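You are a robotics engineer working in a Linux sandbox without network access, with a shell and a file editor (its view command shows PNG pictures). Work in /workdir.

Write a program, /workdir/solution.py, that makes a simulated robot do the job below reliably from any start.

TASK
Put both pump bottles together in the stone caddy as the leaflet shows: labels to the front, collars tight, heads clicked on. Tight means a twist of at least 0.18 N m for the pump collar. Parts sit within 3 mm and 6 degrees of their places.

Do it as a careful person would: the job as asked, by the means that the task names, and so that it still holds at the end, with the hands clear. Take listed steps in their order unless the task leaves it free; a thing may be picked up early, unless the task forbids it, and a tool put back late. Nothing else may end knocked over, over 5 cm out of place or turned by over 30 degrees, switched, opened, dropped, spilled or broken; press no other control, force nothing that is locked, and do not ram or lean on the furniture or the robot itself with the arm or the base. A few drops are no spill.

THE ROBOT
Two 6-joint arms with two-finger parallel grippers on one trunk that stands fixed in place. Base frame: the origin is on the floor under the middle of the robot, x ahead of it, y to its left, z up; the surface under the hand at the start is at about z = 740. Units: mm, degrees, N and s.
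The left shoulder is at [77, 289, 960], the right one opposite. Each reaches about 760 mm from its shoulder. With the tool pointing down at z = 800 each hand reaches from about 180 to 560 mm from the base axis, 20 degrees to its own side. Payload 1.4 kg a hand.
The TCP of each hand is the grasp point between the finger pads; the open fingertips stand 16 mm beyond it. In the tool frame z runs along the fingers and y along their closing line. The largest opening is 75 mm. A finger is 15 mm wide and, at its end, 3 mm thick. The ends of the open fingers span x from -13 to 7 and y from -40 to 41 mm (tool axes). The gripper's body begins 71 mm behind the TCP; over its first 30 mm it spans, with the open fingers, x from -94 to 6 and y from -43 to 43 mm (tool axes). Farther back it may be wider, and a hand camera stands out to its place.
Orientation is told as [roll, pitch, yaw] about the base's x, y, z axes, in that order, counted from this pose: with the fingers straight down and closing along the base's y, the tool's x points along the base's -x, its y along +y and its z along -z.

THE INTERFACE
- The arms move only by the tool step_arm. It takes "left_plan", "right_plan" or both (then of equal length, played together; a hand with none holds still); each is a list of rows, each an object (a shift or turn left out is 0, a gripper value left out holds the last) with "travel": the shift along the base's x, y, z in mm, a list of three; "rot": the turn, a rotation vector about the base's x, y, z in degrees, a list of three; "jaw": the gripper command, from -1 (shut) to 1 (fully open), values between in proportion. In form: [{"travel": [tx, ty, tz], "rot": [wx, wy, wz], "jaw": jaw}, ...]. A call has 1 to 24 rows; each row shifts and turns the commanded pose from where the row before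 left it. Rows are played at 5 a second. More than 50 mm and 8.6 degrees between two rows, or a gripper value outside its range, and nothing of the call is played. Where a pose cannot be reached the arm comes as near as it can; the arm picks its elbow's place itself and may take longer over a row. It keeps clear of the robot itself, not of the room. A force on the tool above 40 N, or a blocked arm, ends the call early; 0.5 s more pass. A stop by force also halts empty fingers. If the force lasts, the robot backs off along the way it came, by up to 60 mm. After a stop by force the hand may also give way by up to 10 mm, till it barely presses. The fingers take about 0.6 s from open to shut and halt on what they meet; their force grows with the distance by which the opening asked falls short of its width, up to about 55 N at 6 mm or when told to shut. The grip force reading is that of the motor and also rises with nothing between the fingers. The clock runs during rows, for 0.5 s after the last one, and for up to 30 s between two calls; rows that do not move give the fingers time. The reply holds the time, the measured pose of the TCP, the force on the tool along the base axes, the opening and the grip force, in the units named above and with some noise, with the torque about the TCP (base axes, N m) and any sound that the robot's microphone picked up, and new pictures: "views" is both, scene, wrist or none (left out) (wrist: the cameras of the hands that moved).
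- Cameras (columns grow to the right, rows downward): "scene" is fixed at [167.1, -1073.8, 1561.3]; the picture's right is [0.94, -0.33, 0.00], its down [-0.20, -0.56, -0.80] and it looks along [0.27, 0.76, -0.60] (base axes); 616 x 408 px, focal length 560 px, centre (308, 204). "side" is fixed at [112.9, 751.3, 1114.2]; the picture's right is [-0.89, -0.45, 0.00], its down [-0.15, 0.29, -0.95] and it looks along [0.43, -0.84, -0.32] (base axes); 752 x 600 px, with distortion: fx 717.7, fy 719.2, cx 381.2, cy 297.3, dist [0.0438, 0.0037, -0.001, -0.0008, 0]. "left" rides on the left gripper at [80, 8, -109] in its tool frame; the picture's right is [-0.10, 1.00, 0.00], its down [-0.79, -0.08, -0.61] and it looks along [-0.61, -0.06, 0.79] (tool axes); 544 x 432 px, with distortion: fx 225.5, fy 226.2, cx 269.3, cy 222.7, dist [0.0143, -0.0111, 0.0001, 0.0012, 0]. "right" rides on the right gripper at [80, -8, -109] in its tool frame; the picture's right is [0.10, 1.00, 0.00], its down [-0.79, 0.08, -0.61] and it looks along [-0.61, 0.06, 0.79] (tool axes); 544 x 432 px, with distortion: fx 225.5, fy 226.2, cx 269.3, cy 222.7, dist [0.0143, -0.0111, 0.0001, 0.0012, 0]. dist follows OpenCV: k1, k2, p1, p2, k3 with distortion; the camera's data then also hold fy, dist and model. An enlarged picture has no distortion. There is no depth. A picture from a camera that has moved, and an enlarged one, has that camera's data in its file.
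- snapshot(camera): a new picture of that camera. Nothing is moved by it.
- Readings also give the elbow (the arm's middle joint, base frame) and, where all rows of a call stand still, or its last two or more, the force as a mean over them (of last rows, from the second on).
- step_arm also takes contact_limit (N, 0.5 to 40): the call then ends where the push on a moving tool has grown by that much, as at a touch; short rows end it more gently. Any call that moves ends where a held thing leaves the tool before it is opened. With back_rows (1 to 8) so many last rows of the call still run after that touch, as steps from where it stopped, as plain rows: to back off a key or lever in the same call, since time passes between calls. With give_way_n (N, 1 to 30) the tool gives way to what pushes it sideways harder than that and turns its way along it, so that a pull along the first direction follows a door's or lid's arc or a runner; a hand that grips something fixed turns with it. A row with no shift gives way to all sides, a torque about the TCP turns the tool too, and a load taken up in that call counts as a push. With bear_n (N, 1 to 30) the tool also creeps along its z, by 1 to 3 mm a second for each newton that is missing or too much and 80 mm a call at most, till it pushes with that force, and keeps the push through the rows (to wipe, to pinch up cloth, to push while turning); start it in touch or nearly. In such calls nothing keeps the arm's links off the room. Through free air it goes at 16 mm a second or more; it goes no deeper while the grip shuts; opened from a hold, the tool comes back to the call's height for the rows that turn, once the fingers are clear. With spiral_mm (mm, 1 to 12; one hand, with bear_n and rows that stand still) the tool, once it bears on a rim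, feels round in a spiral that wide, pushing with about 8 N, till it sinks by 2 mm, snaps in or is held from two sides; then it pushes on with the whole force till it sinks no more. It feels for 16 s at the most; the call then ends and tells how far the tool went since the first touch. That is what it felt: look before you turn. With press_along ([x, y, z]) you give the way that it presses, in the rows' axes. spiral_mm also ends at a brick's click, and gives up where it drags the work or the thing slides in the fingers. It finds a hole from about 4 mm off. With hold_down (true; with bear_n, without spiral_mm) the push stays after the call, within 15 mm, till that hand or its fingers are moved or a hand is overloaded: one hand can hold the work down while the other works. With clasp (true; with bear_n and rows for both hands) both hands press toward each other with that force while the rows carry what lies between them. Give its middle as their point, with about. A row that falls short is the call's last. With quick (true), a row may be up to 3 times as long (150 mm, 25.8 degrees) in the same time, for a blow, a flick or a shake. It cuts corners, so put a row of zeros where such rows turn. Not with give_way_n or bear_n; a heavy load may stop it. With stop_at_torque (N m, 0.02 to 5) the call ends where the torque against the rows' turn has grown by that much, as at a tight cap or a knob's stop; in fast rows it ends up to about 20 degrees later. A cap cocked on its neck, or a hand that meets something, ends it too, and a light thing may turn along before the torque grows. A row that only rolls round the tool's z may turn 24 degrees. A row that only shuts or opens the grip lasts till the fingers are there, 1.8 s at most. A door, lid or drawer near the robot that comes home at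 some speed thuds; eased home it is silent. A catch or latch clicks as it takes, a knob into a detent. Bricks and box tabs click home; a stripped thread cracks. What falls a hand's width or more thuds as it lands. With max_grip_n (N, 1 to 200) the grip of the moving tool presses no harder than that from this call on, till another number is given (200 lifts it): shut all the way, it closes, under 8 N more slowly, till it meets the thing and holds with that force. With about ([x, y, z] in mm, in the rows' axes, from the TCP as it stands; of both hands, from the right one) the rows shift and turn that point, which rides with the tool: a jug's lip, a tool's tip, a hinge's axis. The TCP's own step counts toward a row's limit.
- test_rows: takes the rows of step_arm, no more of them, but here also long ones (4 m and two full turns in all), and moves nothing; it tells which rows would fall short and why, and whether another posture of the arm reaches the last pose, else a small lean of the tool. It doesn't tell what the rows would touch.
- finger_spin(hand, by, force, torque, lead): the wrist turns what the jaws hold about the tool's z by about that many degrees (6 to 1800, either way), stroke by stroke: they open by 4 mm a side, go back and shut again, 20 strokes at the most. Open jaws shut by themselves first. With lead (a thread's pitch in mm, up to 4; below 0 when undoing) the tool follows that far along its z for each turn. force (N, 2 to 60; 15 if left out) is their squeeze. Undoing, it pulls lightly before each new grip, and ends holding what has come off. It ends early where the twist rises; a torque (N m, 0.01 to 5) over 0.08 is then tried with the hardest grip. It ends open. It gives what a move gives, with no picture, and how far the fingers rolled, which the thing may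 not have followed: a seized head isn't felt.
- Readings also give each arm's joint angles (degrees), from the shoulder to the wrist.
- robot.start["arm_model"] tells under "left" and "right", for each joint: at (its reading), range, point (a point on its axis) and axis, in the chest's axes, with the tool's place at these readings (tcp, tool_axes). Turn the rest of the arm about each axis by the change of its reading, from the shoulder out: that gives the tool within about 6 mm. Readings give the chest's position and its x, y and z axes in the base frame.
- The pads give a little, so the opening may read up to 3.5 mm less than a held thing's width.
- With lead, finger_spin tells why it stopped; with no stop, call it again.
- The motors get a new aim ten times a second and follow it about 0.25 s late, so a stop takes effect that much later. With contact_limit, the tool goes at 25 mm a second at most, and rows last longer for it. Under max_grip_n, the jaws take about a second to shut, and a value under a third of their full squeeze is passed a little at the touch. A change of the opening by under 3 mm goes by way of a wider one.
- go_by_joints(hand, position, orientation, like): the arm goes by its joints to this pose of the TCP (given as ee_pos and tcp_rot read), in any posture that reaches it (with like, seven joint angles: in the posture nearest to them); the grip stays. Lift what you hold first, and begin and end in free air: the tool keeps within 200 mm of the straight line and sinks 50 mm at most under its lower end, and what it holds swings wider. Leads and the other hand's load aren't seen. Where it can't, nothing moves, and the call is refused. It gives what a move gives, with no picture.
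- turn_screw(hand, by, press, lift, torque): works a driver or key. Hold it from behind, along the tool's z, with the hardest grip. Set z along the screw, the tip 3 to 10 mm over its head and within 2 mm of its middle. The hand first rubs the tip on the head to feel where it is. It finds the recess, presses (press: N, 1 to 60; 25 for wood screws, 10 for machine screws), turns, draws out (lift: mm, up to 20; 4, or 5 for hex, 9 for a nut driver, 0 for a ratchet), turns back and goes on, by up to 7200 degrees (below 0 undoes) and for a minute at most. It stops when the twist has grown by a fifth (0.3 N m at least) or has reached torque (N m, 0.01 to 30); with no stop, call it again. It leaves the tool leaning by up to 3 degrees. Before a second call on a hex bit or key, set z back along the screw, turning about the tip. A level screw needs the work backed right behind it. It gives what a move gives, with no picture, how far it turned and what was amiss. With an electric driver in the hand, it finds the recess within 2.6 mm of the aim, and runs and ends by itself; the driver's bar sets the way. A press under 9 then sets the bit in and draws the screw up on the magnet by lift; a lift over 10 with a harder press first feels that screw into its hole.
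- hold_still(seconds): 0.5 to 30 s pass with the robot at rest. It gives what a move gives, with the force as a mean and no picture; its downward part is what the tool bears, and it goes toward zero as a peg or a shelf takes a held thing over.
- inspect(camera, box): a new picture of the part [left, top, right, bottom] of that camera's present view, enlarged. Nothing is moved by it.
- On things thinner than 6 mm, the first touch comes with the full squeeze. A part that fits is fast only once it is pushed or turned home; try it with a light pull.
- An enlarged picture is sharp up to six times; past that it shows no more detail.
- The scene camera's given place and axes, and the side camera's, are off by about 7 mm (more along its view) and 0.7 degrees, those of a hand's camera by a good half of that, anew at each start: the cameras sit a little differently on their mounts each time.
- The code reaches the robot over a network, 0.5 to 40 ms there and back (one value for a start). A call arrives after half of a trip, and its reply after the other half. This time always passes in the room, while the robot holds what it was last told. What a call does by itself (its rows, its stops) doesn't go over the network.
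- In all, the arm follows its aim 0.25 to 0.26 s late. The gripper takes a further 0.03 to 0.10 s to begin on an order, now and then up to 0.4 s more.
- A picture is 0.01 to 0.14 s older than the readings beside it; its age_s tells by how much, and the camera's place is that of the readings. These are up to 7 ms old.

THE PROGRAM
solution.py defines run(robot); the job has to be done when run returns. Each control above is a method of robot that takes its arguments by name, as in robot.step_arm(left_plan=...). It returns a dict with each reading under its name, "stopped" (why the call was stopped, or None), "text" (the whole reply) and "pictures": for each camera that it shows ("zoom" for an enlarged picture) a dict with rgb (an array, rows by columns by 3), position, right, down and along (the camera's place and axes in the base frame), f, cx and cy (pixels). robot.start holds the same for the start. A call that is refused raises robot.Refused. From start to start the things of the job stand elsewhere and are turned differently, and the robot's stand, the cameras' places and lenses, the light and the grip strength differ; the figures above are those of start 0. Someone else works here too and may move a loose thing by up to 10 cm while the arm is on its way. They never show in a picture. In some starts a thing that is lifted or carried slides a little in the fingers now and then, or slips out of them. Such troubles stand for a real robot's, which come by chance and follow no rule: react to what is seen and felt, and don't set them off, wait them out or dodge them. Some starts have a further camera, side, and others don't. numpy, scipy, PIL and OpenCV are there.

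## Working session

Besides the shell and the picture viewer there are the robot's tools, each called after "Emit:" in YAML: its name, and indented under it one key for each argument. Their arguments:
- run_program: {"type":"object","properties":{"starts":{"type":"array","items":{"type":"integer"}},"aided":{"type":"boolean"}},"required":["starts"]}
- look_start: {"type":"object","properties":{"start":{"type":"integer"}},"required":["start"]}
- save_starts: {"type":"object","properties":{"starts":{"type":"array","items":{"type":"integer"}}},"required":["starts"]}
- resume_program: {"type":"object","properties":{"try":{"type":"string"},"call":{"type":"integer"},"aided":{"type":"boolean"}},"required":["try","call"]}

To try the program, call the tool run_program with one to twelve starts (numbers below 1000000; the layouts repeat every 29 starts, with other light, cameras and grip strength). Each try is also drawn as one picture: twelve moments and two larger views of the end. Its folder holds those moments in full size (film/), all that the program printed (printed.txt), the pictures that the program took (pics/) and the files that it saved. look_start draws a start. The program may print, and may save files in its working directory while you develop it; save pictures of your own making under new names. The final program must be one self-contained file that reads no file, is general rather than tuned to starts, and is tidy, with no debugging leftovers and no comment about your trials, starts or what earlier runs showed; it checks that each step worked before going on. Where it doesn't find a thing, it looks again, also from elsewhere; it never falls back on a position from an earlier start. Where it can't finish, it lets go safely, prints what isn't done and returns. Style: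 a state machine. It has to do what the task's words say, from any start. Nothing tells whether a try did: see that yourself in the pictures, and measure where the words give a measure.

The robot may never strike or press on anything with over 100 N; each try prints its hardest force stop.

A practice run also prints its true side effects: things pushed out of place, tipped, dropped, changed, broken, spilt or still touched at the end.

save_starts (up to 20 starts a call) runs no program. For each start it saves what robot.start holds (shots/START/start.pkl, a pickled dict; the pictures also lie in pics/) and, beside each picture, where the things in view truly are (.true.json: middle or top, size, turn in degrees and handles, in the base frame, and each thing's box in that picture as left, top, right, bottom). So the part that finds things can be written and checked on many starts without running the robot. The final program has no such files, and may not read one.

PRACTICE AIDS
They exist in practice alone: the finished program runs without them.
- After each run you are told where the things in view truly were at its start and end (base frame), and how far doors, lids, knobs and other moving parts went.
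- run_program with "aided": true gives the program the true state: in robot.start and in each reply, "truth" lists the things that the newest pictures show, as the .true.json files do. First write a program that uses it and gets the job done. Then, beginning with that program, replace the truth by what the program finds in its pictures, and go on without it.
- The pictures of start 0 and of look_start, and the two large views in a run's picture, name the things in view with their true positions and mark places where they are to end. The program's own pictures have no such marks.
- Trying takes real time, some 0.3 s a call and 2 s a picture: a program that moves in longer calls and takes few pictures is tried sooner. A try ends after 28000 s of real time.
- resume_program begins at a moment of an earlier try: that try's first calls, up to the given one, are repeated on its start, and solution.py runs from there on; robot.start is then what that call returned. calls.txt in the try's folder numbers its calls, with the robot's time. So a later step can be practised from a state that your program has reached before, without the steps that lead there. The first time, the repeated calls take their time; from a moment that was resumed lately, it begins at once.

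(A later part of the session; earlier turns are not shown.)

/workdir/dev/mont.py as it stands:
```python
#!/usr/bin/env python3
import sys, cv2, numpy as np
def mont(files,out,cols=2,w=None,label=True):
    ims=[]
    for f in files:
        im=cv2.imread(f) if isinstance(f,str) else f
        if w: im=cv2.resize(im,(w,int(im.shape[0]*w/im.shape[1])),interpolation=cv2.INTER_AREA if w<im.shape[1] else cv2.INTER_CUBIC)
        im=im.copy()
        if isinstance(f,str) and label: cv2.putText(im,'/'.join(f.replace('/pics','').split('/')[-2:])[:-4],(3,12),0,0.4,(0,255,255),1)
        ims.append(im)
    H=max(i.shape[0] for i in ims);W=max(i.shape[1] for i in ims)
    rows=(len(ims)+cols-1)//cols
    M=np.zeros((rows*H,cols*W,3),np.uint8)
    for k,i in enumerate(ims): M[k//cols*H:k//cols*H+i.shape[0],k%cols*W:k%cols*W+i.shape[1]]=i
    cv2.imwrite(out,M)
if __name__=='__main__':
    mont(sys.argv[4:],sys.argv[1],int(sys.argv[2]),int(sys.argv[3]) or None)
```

View /workdir/tmp/a.png

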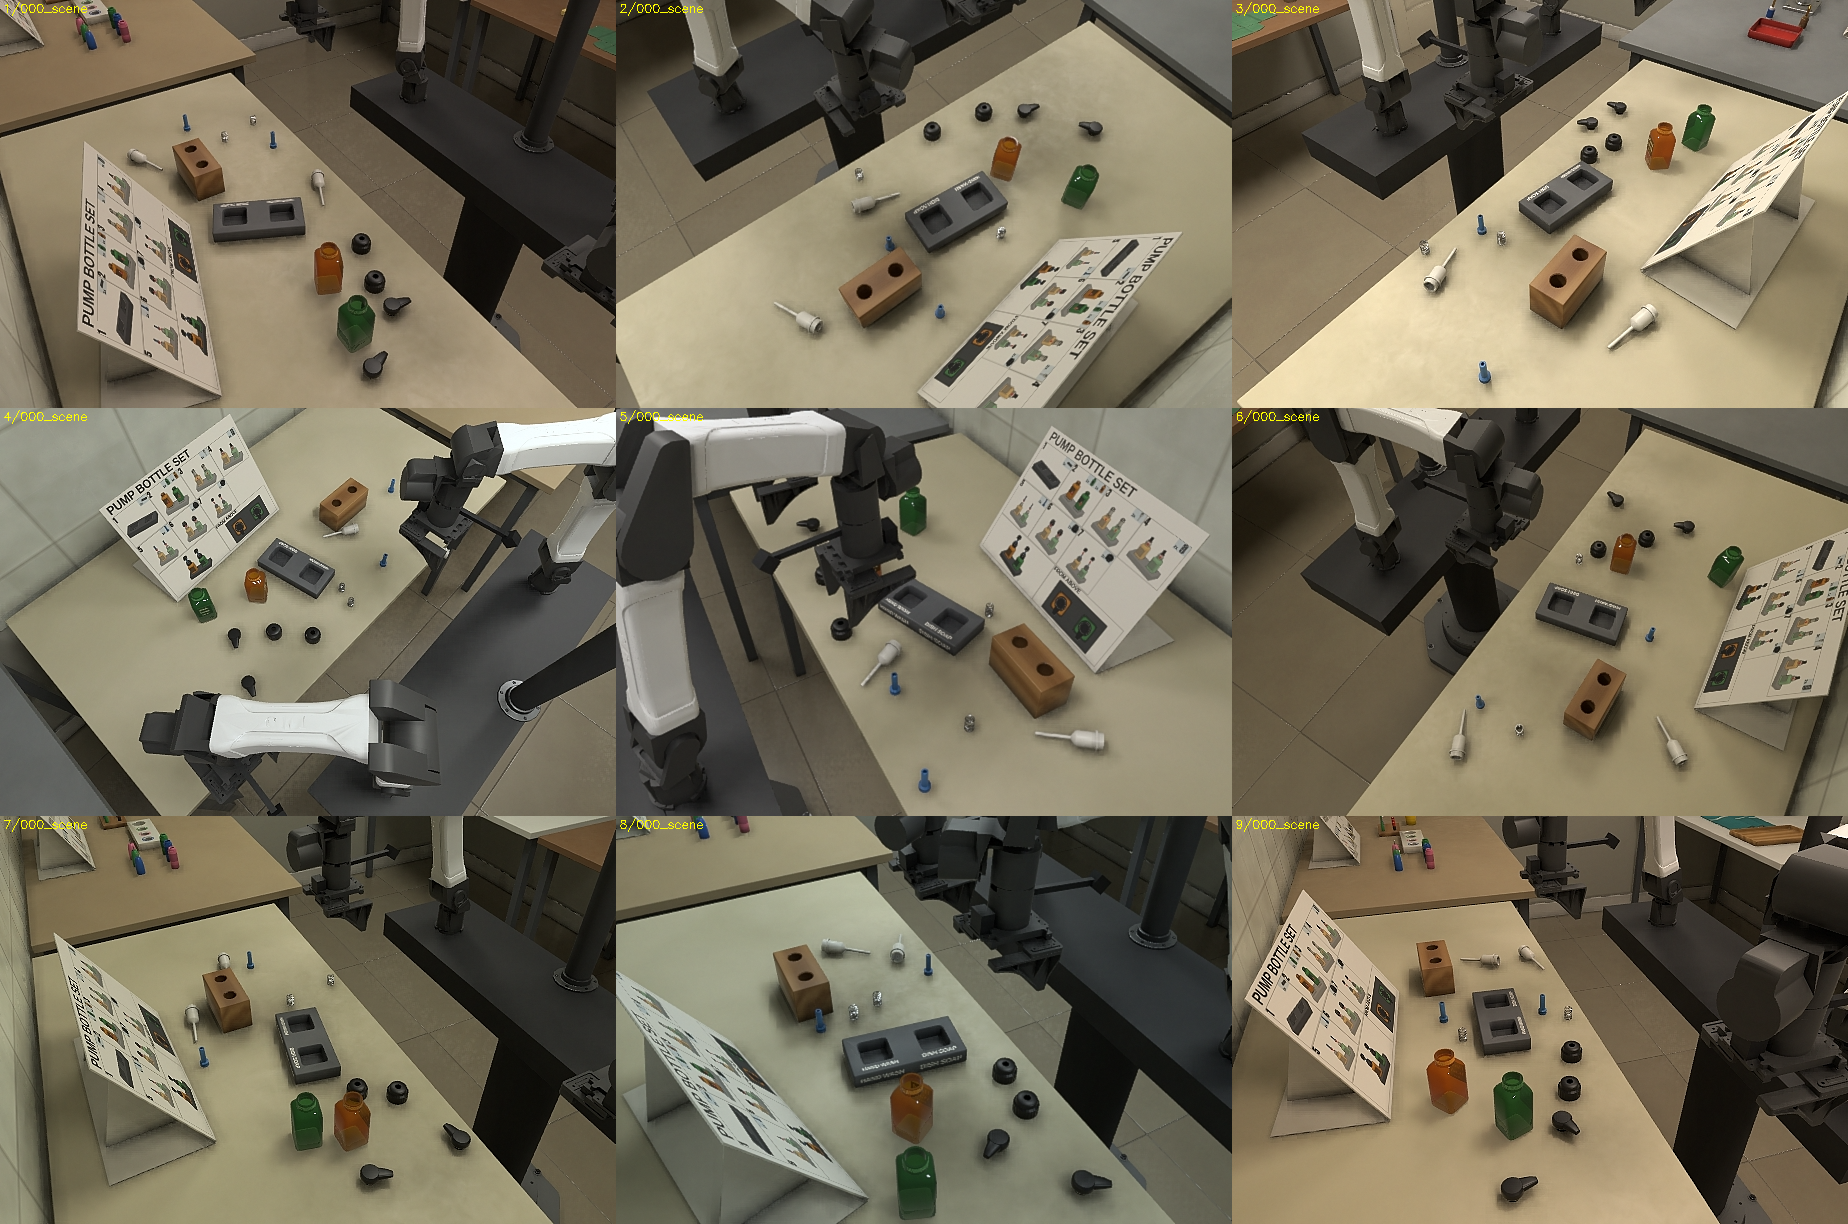

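View /workdir/tmp/b.png

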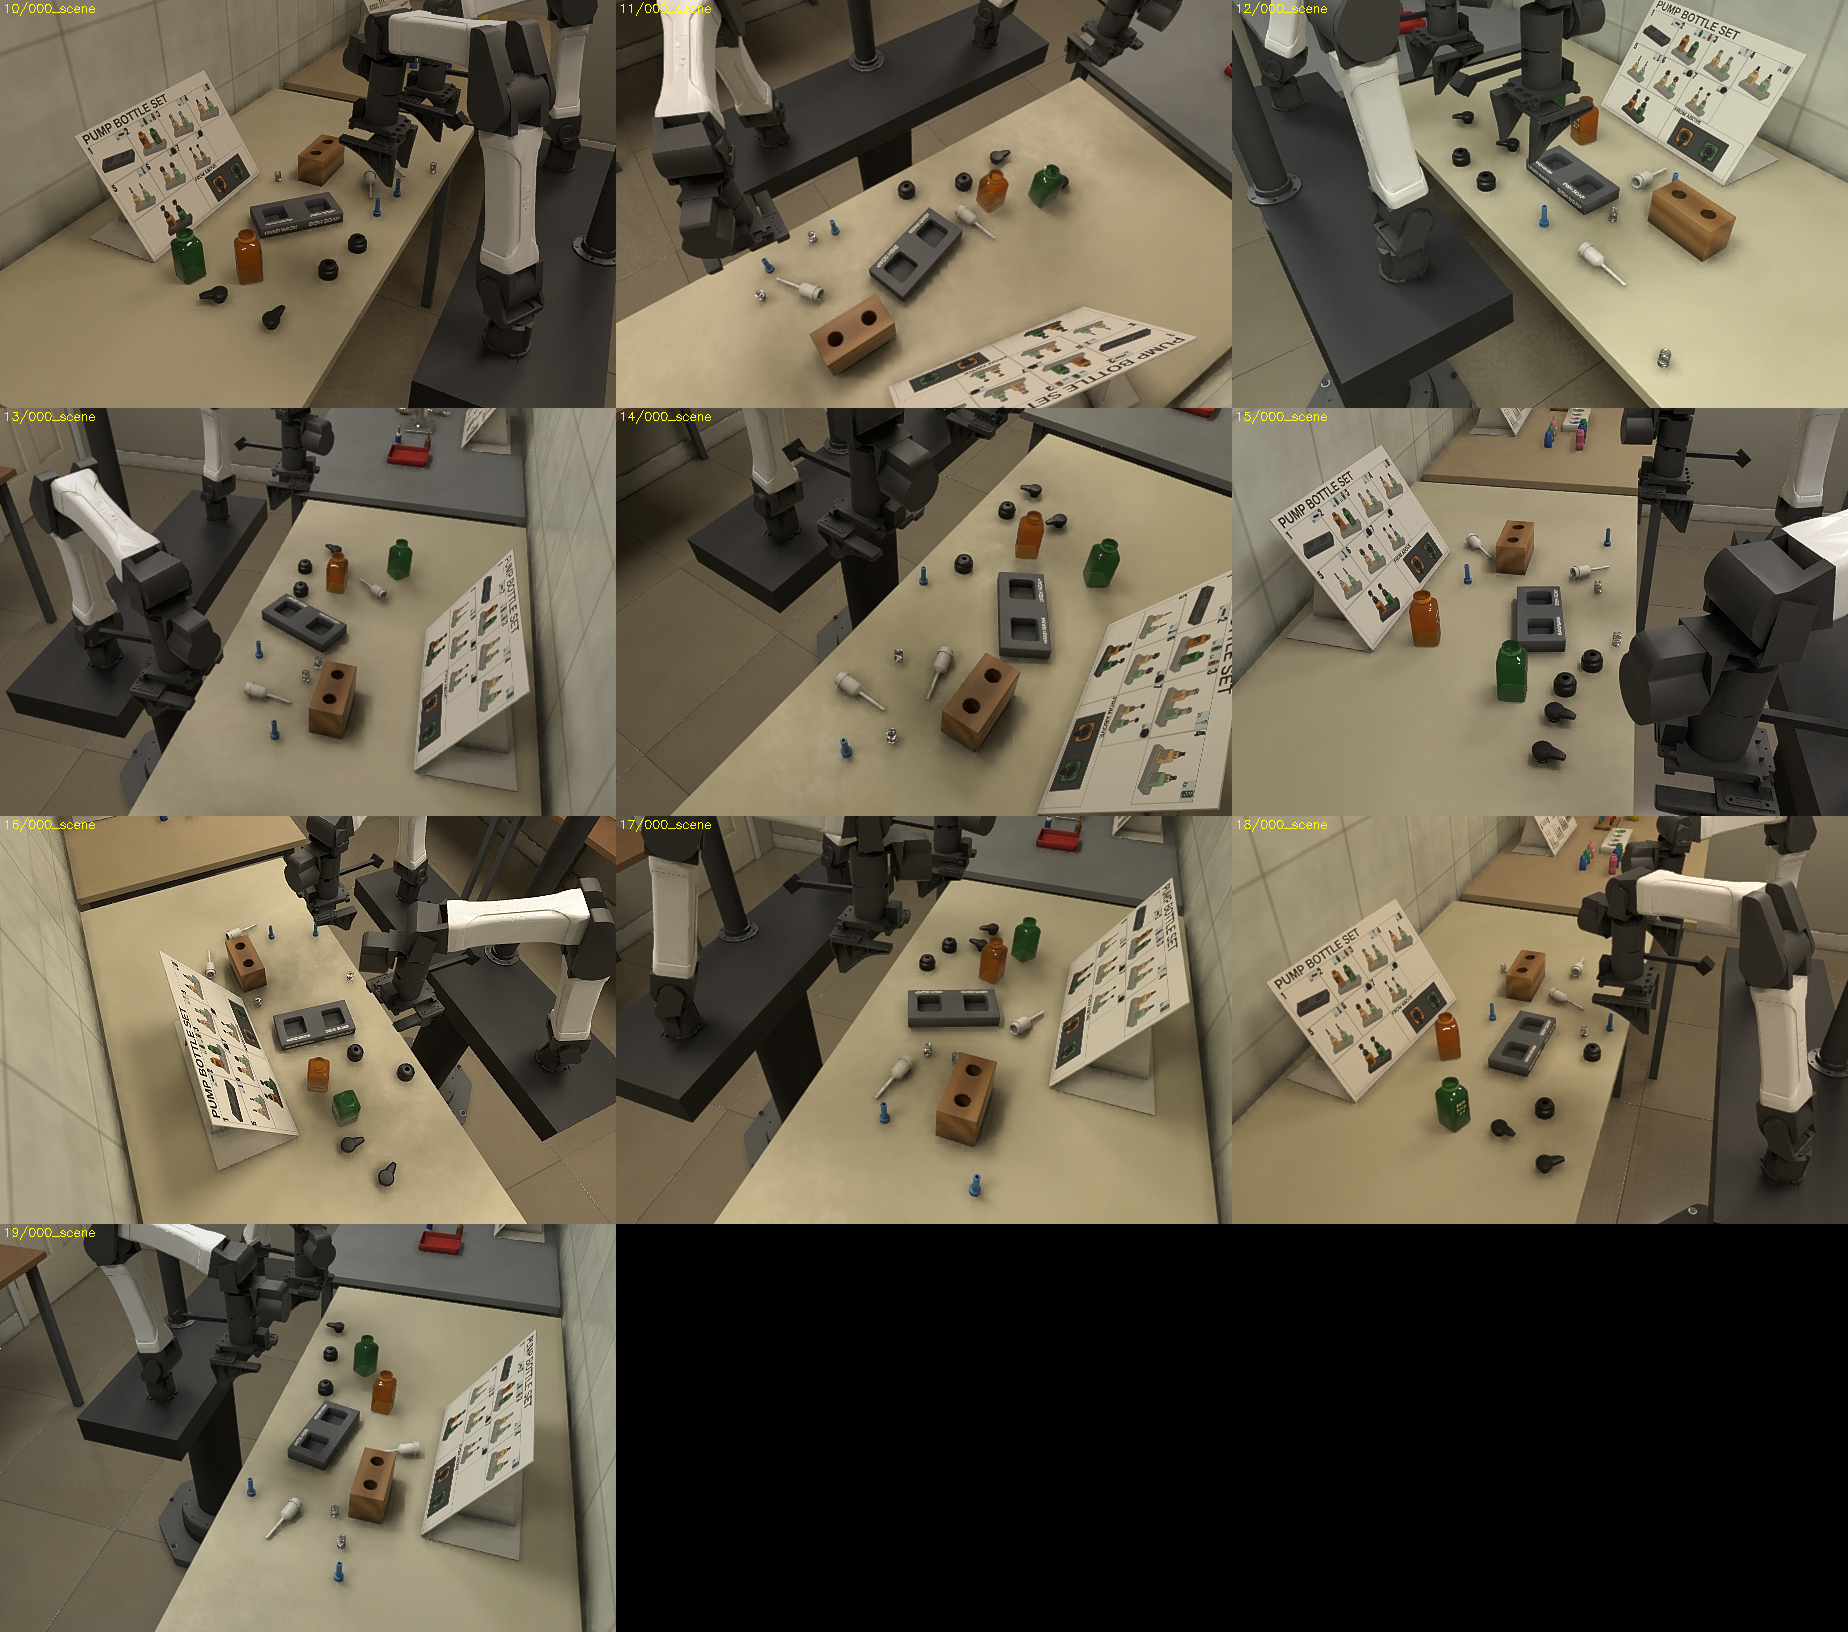

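```bash
cd /workdir; python3 - <<'E'
import pickle,numpy as np
for s in range(0,20,3):
    st=pickle.load(open(f'shots/{s}/start.pkl','rb'))
    for c in ['scene','side','left','right']:
        p=st['pictures'][c]; print(s,c,p['rgb'].shape,{k:v for k,v in p.items() if k not in('rgb','position','right','down','along','age_s','model')})
    from scipy.spatial.transform import Rotation as Ro
    for h in ['left','right']:
        R=Ro.from_euler('xyz',st[h+'_tcp_rot'],degrees=True).as_matrix()@np.diag([-1,1,-1]);p=st['pictures'][h]
        print('   ',h,(R.T@(p['position']-np.array(st[h+'_ee_pos']))).round(1),(R.T@p['right']).round(3),(R.T@p['along']).round(3))
print(st.keys())
E
cat > solution.py <<'E'
import pickle,time,os
import numpy as np
def run(robot):
    print(os.getcwd(), os.cpu_count())
    def show(r,h='right'):
        print(r['time'],r[h+'_ee_pos'],r[h+'_tcp_rot'],r[h+'_contact_force'],r[h+'_ft_torque'],r[h+'_joint angles'],r['stopped'])
    t=time.time()
    r=robot.step_arm(right_plan=[{'travel':[30,0,-20]}]*4,views='wrist'); print(r['text']); print({k:v for k,v in r.items() if k not in('text','pictures','truth')}); print(r['truth'][:2]);print('real',time.time()-t)
    t=time.time()
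    for i in range(3): show(robot.hold_still(seconds=1))
    print('real',time.time()-t);t=time.time()
    for ax in range(3):
        for sg in [1]*5+[-1]*7:
            d=[0,0,0];d[ax]=sg
            print(d,end=' ');show(robot.step_arm(right_plan=[{'travel':d}]))
    print('real',time.time()-t);t=time.time()
    r=robot.inspect(camera='right',box=[200,150,340,290]);print(r['text'],r.keys(),r['truth'][:2]);print('real',time.time()-t);t=time.time()
    r=robot.snapshot(camera='right');print(r['text'],r.keys());print('real',time.time()-t);t=time.time()
    r=robot.test_rows(right_plan=[{'travel':[500,0,-20]}]);print(r)
    r=robot.step_arm(right_plan=[{'jaw':-1}],views='wrist');print(r['text'])
    r=robot.step_arm(right_plan=[{'jaw':0}],views='wrist');print(r['text'])
E
```

```text
0 scene (408, 616, 3) {'f': 560.5, 'cx': 308.0, 'cy': 204.0}
0 side (600, 752, 3) {'f': 717.7, 'cx': 381.2, 'cy': 297.3, 'fy': 719.2, 'dist': array([ 0.0438,  0.0037, -0.001 , -0.0008,  0.    ])}
0 left (432, 544, 3) {'f': 225.5, 'cx': 269.3, 'cy': 222.7, 'fy': 226.2, 'dist': array([ 0.0143, -0.0111,  0.0001,  0.0012,  0.    ])}
0 right (432, 544, 3) {'f': 225.5, 'cx': 269.3, 'cy': 222.7, 'fy': 226.2, 'dist': array([ 0.0143, -0.0111,  0.0001,  0.0012,  0.    ])}
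    left [  80.     7.4 -108.6] [-0.098  0.995  0.   ] [-0.609 -0.06   0.791]
    right [  81.    -8.1 -109.1] [ 0.097  0.995 -0.   ] [-0.608  0.06   0.791]
3 scene (408, 616, 3) {'f': 465.1, 'cx': 308.0, 'cy': 204.0}
3 side (600, 752, 3) {'f': 800.4, 'cx': 381.2, 'cy': 297.3, 'fy': 802.2, 'dist': array([ 0.0438,  0.0037, -0.001 , -0.0008,  0.    ])}
3 left (432, 544, 3) {'f': 225.5, 'cx': 269.3, 'cy': 222.7, 'fy': 226.2, 'dist': array([ 0.0143, -0.0111,  0.0001,  0.0012,  0.    ])}
3 right (432, 544, 3) {'f': 225.5, 'cx': 269.3, 'cy': 222.7, 'fy': 226.2, 'dist': array([ 0.0143, -0.0111,  0.0001,  0.0012,  0.    ])}
    left [  80.2    7.8 -108.4] [-0.097  0.995 -0.001] [-0.609 -0.059  0.791]
    right [  80.2   -8.8 -109. ] [ 0.097  0.995 -0.001] [-0.609  0.061  0.791]
6 scene (408, 616, 3) {'f': 476.7, 'cx': 308.0, 'cy': 204.0}
6 side (600, 752, 3) {'f': 749.3, 'cx': 381.2, 'cy': 297.3, 'fy': 751.0, 'dist': array([ 0.0438,  0.0037, -0.001 , -0.0008,  0.    ])}
6 left (432, 544, 3) {'f': 225.5, 'cx': 269.3, 'cy': 222.7, 'fy': 226.2, 'dist': array([ 0.0143, -0.0111,  0.0001,  0.0012,  0.    ])}
6 right (432, 544, 3) {'f': 225.5, 'cx': 269.3, 'cy': 222.7, 'fy': 226.2, 'dist': array([ 0.0143, -0.0111,  0.0001,  0.0012,  0.    ])}
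    left [  80.     7.8 -108.3] [-0.098  0.995 -0.001] [-0.609 -0.06   0.791]
    right [  81.1   -8.1 -109.1] [ 0.097  0.995 -0.   ] [-0.61  0.06  0.79]
9 scene (408, 616, 3) {'f': 503.1, 'cx': 308.0, 'cy': 204.0}
9 side (600, 752, 3) {'f': 800.4, 'cx': 381.2, 'cy': 297.3, 'fy': 802.2, 'dist': array([ 0.0438,  0.0037, -0.001 , -0.0008,  0.    ])}
9 left (432, 544, 3) {'f': 225.5, 'cx': 269.3, 'cy': 222.7, 'fy': 226.2, 'dist': array([ 0.0143, -0.0111,  0.0001,  0.0012,  0.    ])}
9 right (432, 544, 3) {'f': 225.5, 'cx': 269.3, 'cy': 222.7, 'fy': 226.2, 'dist': array([ 0.0143, -0.0111,  0.0001,  0.0012,  0.    ])}
    left [  80.     7.8 -108.4] [-0.098  0.995  0.   ] [-0.61  -0.06   0.791]
    right [  81.2   -8.  -108.8] [ 0.098  0.995 -0.   ] [-0.609  0.06   0.791]
12 scene (408, 616, 3) {'f': 512.2, 'cx': 308.0, 'cy': 204.0}
12 side (600, 752, 3) {'f': 768.7, 'cx': 381.2, 'cy': 297.3, 'fy': 770.4, 'dist': array([ 0.0438,  0.0037, -0.001 , -0.0008,  0.    ])}
12 left (432, 544, 3) {'f': 225.5, 'cx': 269.3, 'cy': 222.7, 'fy': 226.2, 'dist': array([ 0.0143, -0.0111,  0.0001,  0.0012,  0.    ])}
12 right (432, 544, 3) {'f': 225.5, 'cx': 269.3, 'cy': 222.7, 'fy': 226.2, 'dist': array([ 0.0143, -0.0111,  0.0001,  0.0012,  0.    ])}
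    left [  80.1    7.9 -108.4] [-0.099  0.995  0.   ] [-0.609 -0.061  0.791]
    right [  81.1   -8.3 -108.8] [0.097 0.995 0.   ] [-0.609  0.059  0.791]
15 scene (408, 616, 3) {'f': 560.5, 'cx': 308.0, 'cy': 204.0}
15 side (600, 752, 3) {'f': 625.7, 'cx': 381.2, 'cy': 297.3, 'fy': 627.1, 'dist': array([ 0.0438,  0.0037, -0.001 , -0.0008,  0.    ])}
15 left (432, 544, 3) {'f': 225.5, 'cx': 269.3, 'cy': 222.7, 'fy': 226.2, 'dist': array([ 0.0143, -0.0111,  0.0001,  0.0012,  0.    ])}
15 right (432, 544, 3) {'f': 225.5, 'cx': 269.3, 'cy': 222.7, 'fy': 226.2, 'dist': array([ 0.0143, -0.0111,  0.0001,  0.0012,  0.    ])}
    left [  80.3    7.9 -108.6] [-0.097  0.995  0.   ] [-0.609 -0.06   0.791]
    right [  79.4   -8.2 -109. ] [0.097 0.995 0.001] [-0.61   0.059  0.79 ]
18 scene (408, 616, 3) {'f': 560.5, 'cx': 308.0, 'cy': 204.0}
18 side (600, 752, 3) {'f': 800.4, 'cx': 381.2, 'cy': 297.3, 'fy': 802.2, 'dist': array([ 0.0438,  0.0037, -0.001 , -0.0008,  0.    ])}
18 left (432, 544, 3) {'f': 225.5, 'cx': 269.3, 'cy': 222.7, 'fy': 226.2, 'dist': array([ 0.0143, -0.0111,  0.0001,  0.0012,  0.    ])}
18 right (432, 544, 3) {'f': 225.5, 'cx': 269.3, 'cy': 222.7, 'fy': 226.2, 'dist': array([ 0.0143, -0.0111,  0.0001,  0.0012,  0.    ])}
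    left [  80.4    8.  -108.4] [-0.099  0.995  0.001] [-0.609 -0.061  0.791]
    right [  79.9   -7.2 -108.8] [ 0.097  0.995 -0.   ] [-0.61  0.06  0.79]
dict_keys(['stopped', 'text', 'time', 'left_ee_pos', 'left_tcp_rot', 'left_contact_force', 'left_ft_torque', 'left_finger_gap', 'left_grasp_force', 'left_joint angles', 'left_elbow', 'right_ee_pos', 'right_tcp_rot', 'right_contact_force', 'right_ft_torque', 'right_finger_gap', 'right_grasp_force', 'right_joint angles', 'right_elbow', 'chest position', 'chest axes', 'pictures', 'arm_model'])
```

Emit:
run_program:
  starts: [0]
  aided: true

```text
start 0: the program ran to its end; ended at 34 s after 45 calls; force stops 0; side effects: none; picture: runs/003_start0/film.png
truly, at the start (base frame, mm): stone caddy middle [503.0, -45.0, 756.0], turned -111.0 degrees; hand wash bottle middle [620.0, 161.0, 794.0], turned -94.0 degrees; pump barrel middle [330.0, -395.0, 751.0], turned -19.0 degrees; pump spring middle [547.0, -380.0, 753.0], turned 36.0 degrees; pump piston middle [497.0, -222.0, 764.0], turned 51.0 degrees; dish soap bottle middle [575.0, 246.0, 794.0], turned -108.0 degrees; pump barrel middle [344.0, -174.0, 752.0], turned 158.0 degrees; pump spring middle [696.0, -201.0, 753.0], turned -99.0 degrees; pump piston middle [694.0, -71.0, 764.0], turned 157.0 degrees; pump collar middle [323.0, 46.0, 755.0], turned -71.0 degrees; pump head middle [487.0, 177.0, 752.0], turned 162.0 degrees; pump collar middle [380.0, 134.0, 755.0], turned -58.0 degrees; pump head middle [388.0, 331.0, 752.0], turned -85.0 degrees; pump stand middle [572.0, -265.0, 778.0], turned -90.0 degrees
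truly, at the end (base frame, mm): stone caddy middle [503.0, -45.0, 756.0], turned -111.0 degrees; hand wash bottle middle [620.0, 161.0, 794.0], turned -94.0 degrees; pump barrel middle [330.0, -395.0, 751.0], turned -19.0 degrees; pump spring middle [547.0, -380.0, 753.0], turned 36.0 degrees; pump piston middle [497.0, -222.0, 764.0], turned 51.0 degrees; dish soap bottle middle [575.0, 246.0, 794.0], turned -108.0 degrees; pump barrel middle [344.0, -174.0, 752.0], turned 158.0 degrees; pump spring middle [696.0, -201.0, 753.0], turned -99.0 degrees; pump piston middle [694.0, -71.0, 764.0], turned 157.0 degrees; pump collar middle [323.0, 46.0, 755.0], turned -71.0 degrees; pump head middle [487.0, 177.0, 752.0], turned 162.0 degrees; pump collar middle [380.0, 134.0, 755.0], turned -58.0 degrees; pump head middle [388.0, 331.0, 752.0], turned -85.0 degrees; pump stand middle [572.0, -265.0, 778.0], turned -90.0 degrees
ame': 'pump piston', 'centre': [694.0, -71.0, 764.0], 'size': [19.0, 19.0, 48.0], 'yaw': 157.0, 'tilt': 0, 'foot_top_z': [740.0, 788.0]}, {'name': 'pump collar', 'centre': [323.0, 46.0, 755.0], 'size': [42.0, 42.0, 30.0], 'yaw': -71.0, 'tilt': 0, 'foot_top_z': [740.0, 769.0]}, {'name': 'pump head', 'centre': [487.0, 177.0, 752.0], 'size': [34.0, 55.0, 25.0], 'yaw': 162.0, 'tilt': 0, 'foot_top_z': [740.0, 765.0]}, {'name': 'pump collar', 'centre': [380.0, 134.0, 755.0], 'size': [42.0, 42.0, 30.0], 'yaw': -58.0, 'tilt': 0, 'foot_top_z': [740.0, 769.0]}, {'name': 'pump head', 'centre': [388.0, 331.0, 752.0], 'size': [34.0, 55.0, 25.0], 'yaw': -85.0, 'tilt': 0, 'foot_top_z': [740.0, 765.0]}, {'name': 'pump stand', 'centre': [572.0, -265.0, 778.0], 'size': [140.0, 70.0, 76.0], 'yaw': -90.0, 'tilt': 0, 'foot_top_z': [740.0, 816.0]}], 'pictures': {}}
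time: 32.6
left_ee_pos: [314.8, 110.2, 966.4]
left_tcp_rot: [-0.2, 0.0, -0.2]
left_contact_force: [-0.1, -0.9, 0.5]
left_mean force: [-0.31, 0.27, -0.34]
left_ft_torque: [0.04, -0.04, -0.01]
left_finger_gap: 75.1
left_grasp_force: 0.0
left_joint angles: [32.4, 18.0, 0.0, 86.7, 75.2, 89.8, 32.2]
left_elbow: [146.7, 244.6, 1209.8]
right_ee_pos: [411.9, -160.3, 928.8]
right_tcp_rot: [0.1, -0.1, 0.1]
right_contact_force: [-2.5, -0.8, -0.3]
right_mean force: [-2.33, -0.77, -0.59]
right_ft_torque: [-0.01, 0.03, 0.01]
right_finger_gap: 0.0
right_grasp_force: 39.1
right_joint angles: [19.4, 33.9, 0.0, 72.1, 73.9, 89.9, 19.3]
right_elbow: [218.1, -245.2, 1177.6]
right joints allow a turn about the tool's z of: [100.0, -140.0]
chest position: [-0.1, 0.1, 960.0]
chest axes: [[1.0, 0.0, 0.0], [0.0, 1.0, 0.0], [0.0, 0.0, 1.0]]
time: 33.6
left_ee_pos: [314.8, 110.2, 966.4]
left_tcp_rot: [-0.2, 0.0, -0.2]
left_contact_force: [-0.1, 1.3, 0.2]
left_mean force: [-0.23, -0.1, 0.23]
left_ft_torque: [-0.03, 0.03, 0.03]
left_finger_gap: 75.1
left_grasp_force: 0.2
left_joint angles: [32.4, 18.0, 0.0, 86.7, 75.2, 89.8, 32.2]
left_elbow: [146.7, 244.6, 1209.8]
right_ee_pos: [411.9, -160.3, 929.0]
right_tcp_rot: [0.1, -0.1, 0.1]
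right_contact_force: [0.5, 0.7, 0.1]
right_mean force: [-0.25, -0.21, -0.33]
right_ft_torque: [0.0, 0.0, -0.02]
right_finger_gap: 38.0
right_grasp_force: 0.1
right_joint angles: [19.4, 33.9, 0.0, 72.1, 73.9, 89.9, 19.3]
right_elbow: [218.1, -245.2, 1177.6]
right joints allow a turn about the tool's z of: [100.0, -140.0]
chest position: [-0.1, 0.1, 960.0]
chest axes: [[1.0, 0.0, 0.0], [0.0, 1.0, 0.0], [0.0, 0.0, 1.0]]
```

```bash
cd /workdir; cat runs/002*/printed.txt; head -5 runs/002*/calls.txt; ls runs/002*/pics
```

```text
cat: 'runs/002*/printed.txt': No such file or directory
head: cannot open 'runs/002*/calls.txt' for reading: No such file or directory
ls: cannot access 'runs/002*/pics': No such file or directory
```

```bash
cd /workdir; grep -v '^left_\|^right_\|^chest' runs/003*/printed.txt | cut -c1-900; head -5 runs/003*/calls.txt; ls runs/003*/pics;  dev/mont.py tmp/a.png 2 0 runs/003*/pics/00[1-9]*.png
```

```text
/workdir/runs/003_start0 2
time: 1.4
right joints allow a turn about the tool's z of: [100.0, -140.0]
{'stopped': None, 'time': 1.4, 'left_ee_pos': [314.8, 110.2, 966.5], 'left_tcp_rot': [-0.2, 0.0, -0.2], 'left_contact_force': [0.4, 0.3, -0.4], 'left_ft_torque': [-0.02, 0.03, -0.02], 'left_finger_gap': 75.1, 'left_grasp_force': 0.0, 'left_joint angles': [32.4, 18.0, 0.0, 86.7, 75.2, 89.8, 32.2], 'left_elbow': [146.7, 244.6, 1209.8], 'right_ee_pos': [414.0, -158.5, 931.0], 'right_tcp_rot': [0.2, -0.2, 0.0], 'right_contact_force': [-4.9, -1.8, -2.1], 'right_ft_torque': [-0.03, 0.0, -0.03], 'right_finger_gap': 75.1, 'right_grasp_force': 0.1, 'right_joint angles': [19.5, 34.4, 0.0, 70.8, 74.6, 89.9, 19.6], 'right_elbow': [220.6, -243.7, 1176.5], "right joints allow a turn about the tool's z of": [100.0, -140.0], 'chest position': [-0.1, 0.1, 960.0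], 'chest axes': [[1.0, 0.0, 0.0], [0.0, 1.0, 0.0], [0.0, 0.0, 1.0]]}
[{'name': 'stone caddy', 'centre': [503.0, -45.0, 756.0], 'size': [200.0, 96.0, 32.0], 'yaw': -111.0, 'tilt': 0, 'foot_top_z': [740.0, 772.0]}, {'name': 'hand wash bottle', 'centre': [620.0, 161.0, 794.0], 'size': [50.0, 50.0, 108.0], 'yaw': -94.0, 'tilt': 0, 'foot_top_z': [740.0, 848.0]}]
real 1.119246244430542
2.9 [414.1, -158.5, 931.0] [0.2, -0.2, 0.0] [-4.2, -1.0, -0.9] [-0.02, 0.0, -0.01] [19.5, 34.4, 0.0, 70.8, 74.5, 89.9, 19.6] None
4.3 [414.1, -158.5, 931.0] [0.2, -0.2, 0.0] [-3.2, -1.1, -0.6] [-0.06, 0.0, 0.0] [19.5, 34.4, 0.0, 70.8, 74.5, 89.9, 19.6] None
5.8 [414.2, -158.4, 931.0] [0.2, -0.2, 0.0] [-2.8, -1.1, -0.6] [0.01, 0.0, -0.06] [19.5, 34.4, 0.0, 70.8, 74.5, 89.9, 19.6] None
real 1.3678183555603027
[1, 0, 0] 6.6 [414.9, -159.0, 929.9] [0.2, -0.2, 0.0] [-2.8, -0.3, -0.5] [-0.02, -0.03, -0.04] [19.4, 34.7, 0.0, 70.6, 74.5, 89.9, 19.5] None
[1, 0, 0] 7.3 [416.6, -158.4, 930.4] [0.2, -0.2, 0.0] [-3.0, -1.4, -0.2] [0.0, -0.01, -0.01] [19.5, 35.0, 0.0, 70.0, 74.7, 89.9, 19.5] None
[1, 0, 0] 8.0 [416.9, -158.3, 930.7] [0.2, -0.2, 0.0] [-3.5, -0.6, -0.8] [-0.02, 0.01, -0.03] [19.4, 35.1, 0.0, 69.8, 74.8, 89.9, 19.5] None
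[1, 0, 0] 8.7 [418.1, -158.7, 931.2] [0.2, -0.3, 0.0] [-3.2, -1.2, -1.6] [-0.01, 0.0, -0.05] [19.4, 35.3, 0.0, 69.3, 75.0, 89.9, 19.4] None
[1, 0, 0] 9.4 [419.0, -158.8, 930.7] [0.2, -0.2, 0.0] [-1.9, -0.1, -1.0] [-0.01, -0.02, 0.03] [19.3, 35.6, 0.0, 68.9, 75.2, 89.9, 19.3] None
[-1, 0, 0] 10.1 [418.5, -159.0, 930.5] [0.2, -0.2, 0.0] [7.8, 2.5, 1.7] [-0.01, 0.0, -0.02] [19.3, 35.5, 0.0, 69.1, 75.1, 89.9, 19.3] None
[-1, 0, 0] 10.8 [417.4, -158.9, 929.8] [0.1, 0.0, 0.0] [3.1, 1.5, 0.3] [0.02, -0.02, -0.01] [19.3, 35.5, 0.0, 69.4, 75.1, 89.9, 19.3] None
[-1, 0, 0] 11.6 [416.0, -158.9, 930.3] [0.1, 0.1, 0.1] [3.2, 0.5, 0.8] [-0.02, 0.0, 0.0] [19.4, 35.2, 0.0, 69.7, 75.1, 89.9, 19.3] None
[-1, 0, 0] 12.3 [415.0, -159.1, 929.8] [0.1, 0.1, 0.1] [2.5, 1.6, 0.7] [-0.02, 0.01, 0.01] [19.4, 34.9, 0.0, 70.3, 74.9, 89.9, 19.3] None
[-1, 0, 0] 13.0 [413.6, -159.4, 930.4] [0.1, 0.1, 0.1] [3.2, 0.5, 0.0] [-0.03, -0.01, 0.01] [19.4, 34.6, 0.0, 70.7, 74.7, 89.9, 19.3] None
[-1, 0, 0] 13.7 [412.6, -158.9, 929.6] [0.1, 0.1, 0.2] [2.7, 1.0, 1.3] [-0.03, 0.03, 0.0] [19.5, 34.4, 0.0, 71.1, 74.5, 89.9, 19.4] None
[-1, 0, 0] 14.4 [411.4, -159.5, 929.9] [0.1, 0.1, 0.2] [4.2, 1.5, 1.1] [-0.05, -0.01, 0.0] [19.5, 34.1, 0.0, 71.6, 74.4, 89.9, 19.3] None
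[0, 1, 0] 15.1 [411.3, -158.7, 929.6] [0.1, 0.1, 0.2] [0.5, -1.2, 0.4] [-0.03, 0.03, 0.0] [19.6, 34.1, 0.0, 71.6, 74.4, 89.9, 19.4] None
[0, 1, 0] 15.8 [411.9, -157.7, 930.7] [0.1, -0.1, 0.3] [-1.6, -1.5, -0.6] [-0.01, -0.01, 0.02] [19.8, 34.1, 0.0, 71.3, 74.4, 89.9, 19.5] None
[0, 1, 0] 16.5 [411.5, -156.2, 930.8] [0.1, -0.1, 0.3] [-2.2, -0.5, -1.3] [-0.02, 0.01, 0.0] [20.0, 34.1, 0.0, 71.3, 74.4, 89.9, 19.7] None
[0, 1, 0] 17.3 [412.4, -154.9, 931.0] [0.2, -0.2, 0.3] [-2.7, -1.1, -0.7] [-0.02, -0.04, 0.04] [20.1, 34.4, 0.0, 70.9, 74.5, 89.9, 19.8] None
[0, 1, 0] 18.0 [412.2, -154.2, 930.6] [0.2, -0.2, 0.3] [0.1, -1.0, 0.1] [-0.01, 0.0, -0.03] [20.2, 34.4, 0.0, 70.9, 74.4, 89.9, 19.9] None
[0, -1, 0] 18.7 [412.3, -154.5, 931.0] [0.2, -0.2, 0.2] [-2.6, -1.9, -0.6] [0.02, -0.01, -0.02] [20.1, 34.4, 0.0, 70.8, 74.5, 89.9, 19.9] None
[0, -1, 0] 19.4 [412.1, -155.9, 930.3] [0.1, -0.1, 0.1] [0.6, 0.5, 0.2] [-0.03, 0.02, 0.02] [20.0, 34.3, 0.0, 71.1, 74.4, 89.9, 19.9] None
[0, -1, 0] 20.1 [411.2, -156.5, 929.7] [0.1, 0.1, 0.1] [-2.0, -1.5, -0.7] [0.01, 0.02, 0.0] [19.9, 34.3, 0.0, 71.4, 74.4, 89.9, 19.8] None
[0, -1, 0] 20.8 [411.9, -157.6, 930.0] [0.1, 0.1, 0.0] [-0.2, 0.1, -1.2] [-0.03, -0.01, 0.01] [19.8, 34.3, 0.0, 71.3, 74.5, 89.9, 19.7] None
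[0, -1, 0] 21.5 [411.2, -158.4, 930.3] [0.1, 0.1, 0.0] [2.4, 0.9, 0.3] [-0.03, 0.02, -0.05] [19.7, 34.1, 0.0, 71.6, 74.4, 89.9, 19.7] None
[0, -1, 0] 22.2 [411.2, -159.6, 929.6] [0.1, 0.1, 0.0] [2.8, 1.5, 0.2] [0.0, 0.02, -0.03] [19.5, 34.1, 0.0, 71.8, 74.3, 89.9, 19.5] None
[0, -1, 0] 23.0 [411.7, -160.6, 929.6] [0.1, 0.1, 0.0] [2.7, 1.8, -0.6] [-0.01, 0.01, -0.01] [19.4, 34.0, 0.0, 71.7, 74.3, 89.9, 19.4] None
[0, 0, 1] 23.7 [411.0, -160.6, 930.7] [0.1, 0.1, 0.0] [1.3, 0.5, -0.3] [-0.03, -0.01, -0.05] [19.4, 33.9, 0.0, 71.8, 74.4, 89.9, 19.4] None
[0, 0, 1] 24.4 [412.1, -161.1, 931.9] [0.1, -0.1, 0.0] [-0.6, -0.5, -0.9] [0.01, -0.02, -0.04] [19.3, 33.9, 0.0, 71.4, 74.6, 89.9, 19.3] None
[0, 0, 1] 25.1 [411.7, -160.8, 932.7] [0.1, 0.0, 0.0] [-2.9, -1.1, -1.5] [-0.02, 0.04, -0.01] [19.3, 33.8, 0.0, 71.4, 74.7, 89.9, 19.3] None
[0, 0, 1] 25.8 [411.8, -161.0, 933.5] [0.1, -0.1, 0.0] [0.0, 1.4, -1.7] [0.03, -0.02, -0.02] [19.3, 33.8, 0.0, 71.2, 74.9, 89.9, 19.3] None
[0, 0, 1] 26.5 [411.9, -161.1, 935.1] [0.2, -0.1, 0.0] [-1.4, -0.2, -1.3] [-0.02, -0.01, -0.03] [19.3, 33.8, 0.0, 70.8, 75.2, 89.9, 19.3] None
[0, 0, -1] 27.2 [411.5, -161.1, 934.4] [0.1, 0.0, 0.0] [-4.3, -0.8, -2.7] [-0.04, -0.02, -0.05] [19.3, 33.8, 0.0, 71.0, 75.1, 89.9, 19.3] None
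[0, 0, -1] 27.9 [411.9, -160.3, 934.2] [0.2, -0.1, 0.1] [0.1, 0.1, 0.6] [-0.03, 0.01, 0.02] [19.4, 33.8, 0.0, 71.1, 74.9, 89.9, 19.3] None
[0, 0, -1] 28.7 [411.9, -160.8, 933.8] [0.2, -0.1, 0.0] [3.3, 1.5, 1.5] [-0.02, 0.04, -0.02] [19.3, 33.8, 0.0, 71.2, 74.9, 89.9, 19.3] None
[0, 0, -1] 29.4 [411.0, -160.6, 931.3] [0.1, 0.1, 0.0] [-2.7, -1.2, -1.3] [-0.03, 0.0, 0.02] [19.4, 33.8, 0.0, 71.8, 74.5, 89.9, 19.3] None
[0, 0, -1] 30.1 [411.1, -160.4, 930.5] [0.1, 0.0, 0.1] [1.5, 0.7, -0.1] [-0.02, 0.03, -0.01] [19.4, 33.8, 0.0, 71.9, 74.2, 89.9, 19.3] None
[0, 0, -1] 30.8 [411.6, -161.2, 929.8] [0.1, -0.1, 0.0] [1.5, 0.5, -0.1] [0.0, -0.01, 0.01] [19.3, 33.8, 0.0, 72.0, 74.1, 89.9, 19.3] None
[0, 0, -1] 31.5 [411.5, -160.6, 929.3] [0.1, -0.1, 0.1] [2.5, 1.3, 1.8] [-0.03, 0.03, 0.04] [19.4, 33.8, 0.0, 72.2, 73.9, 89.9, 19.3] None
real 10.105095148086548
3.12 times; it has an f, cx and cy of its own dict_keys(['stopped', 'text', '3.12 times; it has an f, cx and cy of its own', 'truth', 'pictures']) [{'name': 'stone caddy', 'centre': [503.0, -45.0, 756.0], 'size': [200.0, 96.0, 32.0], 'yaw': -111.0, 'tilt': 0, 'foot_top_z': [740.0, 772.0]}, {'name': 'hand wash bottle', 'centre': [620.0, 161.0, 794.0], 'size': [50.0, 50.0, 108.0], 'yaw': -94.0, 'tilt': 0, 'foot_top_z': [740.0, 848.0]}]
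real 0.4971737861633301
taken dict_keys(['stopped', 'text', 'taken', 'truth', 'pictures'])
real 0.3964204788208008
{'stopped': None, 'text': 'right hand would fall short: row 1 (row 1: joint 4 at its end (1 is at the shoulder); short by 433.0 mm and 0.0 degrees; no clear posture reaches the last pose from here)', 'right hand would fall short': 'row 1 (row 1: joint 4 at its end (1 is at the shoulder); short by 433.0 mm and 0.0 degrees; no clear posture reaches the last pose from here)', 'truth': [{'name': 'stone caddy', 'centre': [503.0, -45.0, 756.0], 'size': [200.0, 96.0, 32.0], 'yaw': -111.0, 'tilt': 0, 'foot_top_z': [740.0, 772.0]}, {'name': 'hand wash bottle', 'centre': [620.0, 161.0, 794.0], 'size': [50.0, 50.0, 108.0], 'yaw': -94.0, 'tilt': 0, 'foot_top_z': [740.0, 848.0]}, {'name': 'pump barrel', 'centre': [330.0, -395.0, 751.0], 'size': [32.0, 32.0, 106.0], 'yaw': -19.0, 'tilt': 84, 'foot_top_z': [727.0, 776.0]}, {'name': 'pump spring', 'centre': [547.0, -380.0, 753.0], 'size': [17.0, 17.0, 2
time: 32.6
right joints allow a turn about the tool's z of: [100.0, -140.0]
time: 33.6
right joints allow a turn about the tool's z of: [100.0, -140.0]
1 1.4 s step_arm
2 2.9 s hold_still
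3 4.3 s hold_still
4 5.8 s hold_still
5 6.6 s step_arm
000_left.json
000_left.png
000_right.json
000_right.png
000_scene.json
000_scene.png
000_side.json
000_side.png
001_right.json
001_right.png
046_zoom.json
046_zoom.png
047_right.json
047_right.png
049_right.json
049_right.png
050_right.json
050_right.png
```

View /workdir/tmp/a.png

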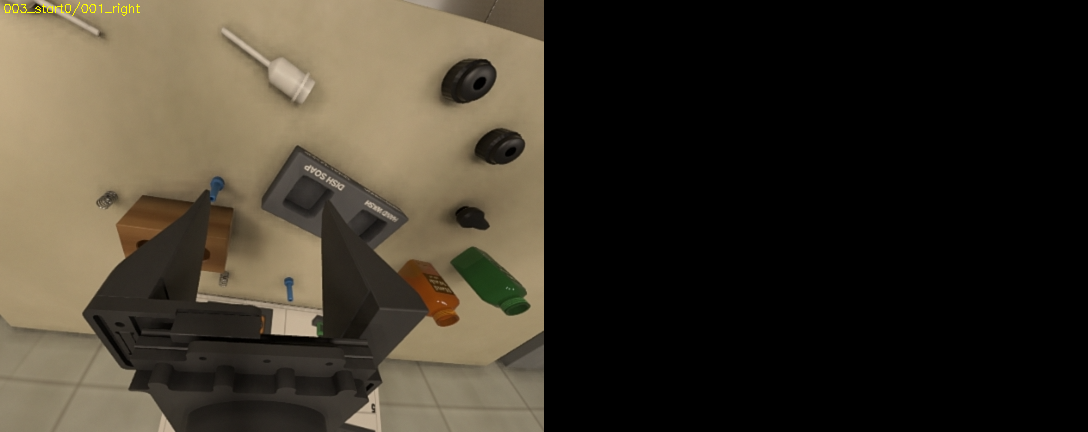

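```bash
cd /workdir; python3 - <<'E'
import pickle,numpy as np
np.set_printoptions(precision=2,suppress=True,linewidth=200)
for s in range(0,20,4):
    st=pickle.load(open(f'shots/{s}/start.pkl','rb'))
    for h in ['left','right']:
        m=st['arm_model'][h];P=np.array(m['point']);A=np.array(m['axis']);q=m['at'];T=np.array(m['tool_axes']);t=np.array(m['tcp'])
        n=A[1];r=np.cross(n,[0,0,1])
        az=np.degrees(np.arctan2(r[1],r[0]))
        pl=lambda p:np.array([(p-P[0])@r,p[2],(p-P[0])@n])
        a=pl(P[3])-pl(P[1]);b=pl(P[4])-pl(P[3])
        # wrist pt
        x=np.linalg.lstsq(np.c_[A[5],-A[6]],P[6]-P[5],rcond=None)[0];W=P[5]+x[0]*A[5];W2=P[6]+x[1]*A[6]
        c=pl(W)-pl(P[4])
        ang=lambda v:np.degrees(np.arctan2(v[0],v[1]))
        print(s,h,'az',round(az,2),q[0],pl(P[1]),'L1 %.2f %.2f'%(np.hypot(*a[:2]),ang(a)-q[1]),'L2 %.2f %.2f'%(np.hypot(*b[:2]),ang(b)-q[1]-q[3]),'L3 %.2f %.2f %.2f'%(np.hypot(*c[:2]),(ang(c)-q[1]-q[3]-q[4]+180)%360-180,pl(W)[2]),(W-W2),T@(t-W),T@A[6],np.array(st[h+'_ee_pos'])-st['chest position']-t, q[5], q[6])
E
python3 -c "import torch" ; python3 -c "import numba"; python3 -c "import sklearn"; python3 -c "import matplotlib; print('mpl')"; which gcc cc; lscpu | grep -i 'model name\|flags' | cut -c1-200
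```

```text
0 left az -32.35 32.35 [20.  0.  0.] L1 263.95 -0.01 L2 252.30 -13.76 L3 73.96 0.01 -0.05 [-0.05 -0.09  0.  ] [ 44.02   0.08 166.35] [ 0.  0. -1.] [ 0.  -0.1 -0. ] 89.85 32.2
0 right az 26.89 26.89 [19.99  0.    0.07] L1 263.96 0.01 L2 252.25 -13.77 L3 74.02 0.02 0.02 [ 0.01 -0.01 -0.  ] [ 43.96   0.03 166.33] [-0. -0.  1.] [-0.1 -0.2 -0.1] 89.81 26.77
4 left az 40.55 -40.55 [20.  0. -0.] L1 263.98 0.00 L2 252.22 -13.76 L3 73.97 0.00 0.01 [-0.01  0.01  0.  ] [ 44.01  -0.02 166.26] [ 0. -0. -1.] [ 0.  -0.1 -0.1] 90.35 -40.46
4 right az 40.59 40.59 [20.    0.   -0.02] L1 264.04 -0.01 L2 252.25 -13.75 L3 73.96 -0.03 -0.02 [ 0.03 -0.03 -0.  ] [ 44.01  -0.03 166.38] [-0.  0.  1.] [-0.  0.  0.] 89.81 40.47
8 left az -33.82 33.82 [20.02  0.   -0.07] L1 264.00 -0.00 L2 252.19 -13.76 L3 74.00 -0.04 -0.03 [-0.05 -0.08 -0.  ] [ 43.99   0.05 166.32] [-0. -0. -1.] [ 0.1 -0.1  0. ] 90.21 33.67
8 right az 30.84 30.84 [20.05  0.    0.03] L1 264.01 -0.00 L2 252.26 -13.75 L3 73.96 -0.00 -0.04 [ 0.02 -0.04 -0.  ] [ 44.07  -0.04 166.31] [-0. -0.  1.] [-0.1 -0.3 -0. ] 89.76 30.7
12 left az -46.84 46.84 [20.02  0.    0.  ] L1 263.96 -0.01 L2 252.30 -13.75 L3 73.91 0.01 0.03 [0.01 0.01 0.  ] [ 44.09   0.01 166.33] [ 0. -0. -1.] [ 0.2 -0.1 -0.1] 90.14 46.69
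12 right az 2.57 2.57 [20.02  0.    0.  ] L1 264.00 0.00 L2 252.21 -13.77 L3 74.07 0.02 -0.06 [ 0.   -0.06 -0.  ] [ 44.    -0.   166.26] [-0.  0.  1.] [ 0.4  0.  -0. ] 89.83 2.53
16 left az -32.92 32.92 [20.03  0.   -0.02] L1 263.99 -0.01 L2 252.22 -13.76 L3 73.97 -0.04 0.02 [0.03 0.04 0.  ] [ 44.06  -0.05 166.32] [ 0. -0. -1.] [-0.1 -0.  -0. ] 90.12 32.81
16 right az 16.91 16.91 [19.96  0.   -0.  ] L1 263.97 0.02 L2 252.23 -13.76 L3 73.99 0.00 -0.01 [-0.01  0.02  0.  ] [ 44.     0.05 166.28] [-0. -0.  1.] [-0.1  0.  -0.2] 89.72 16.8Traceback (most recent call last):
  File "<string>", line 1, in <module>
    import torch
ModuleNotFoundError: No module named 'torch'
Traceback (most recent call last):
  File "<string>", line 1, in <module>
    import numba
ModuleNotFoundError: No module named 'numba'
Traceback (most recent call last):
  File "<string>", line 1, in <module>
    import sklearn
ModuleNotFoundError: No module named 'sklearn'
Traceback (most recent call last):
  File "<string>", line 1, in <module>
    import matplotlib; print('mpl')
    ^^^^^^^^^^^^^^^^^
ModuleNotFoundError: No module named 'matplotlib'
which: no gcc in (/usr/local/sbin:/usr/local/bin:/usr/sbin:/usr/bin:/sbin:/bin)
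which: no cc in (/usr/local/sbin:/usr/local/bin:/usr/sbin:/usr/bin:/sbin:/bin)
bash: lscpu: command not found
```

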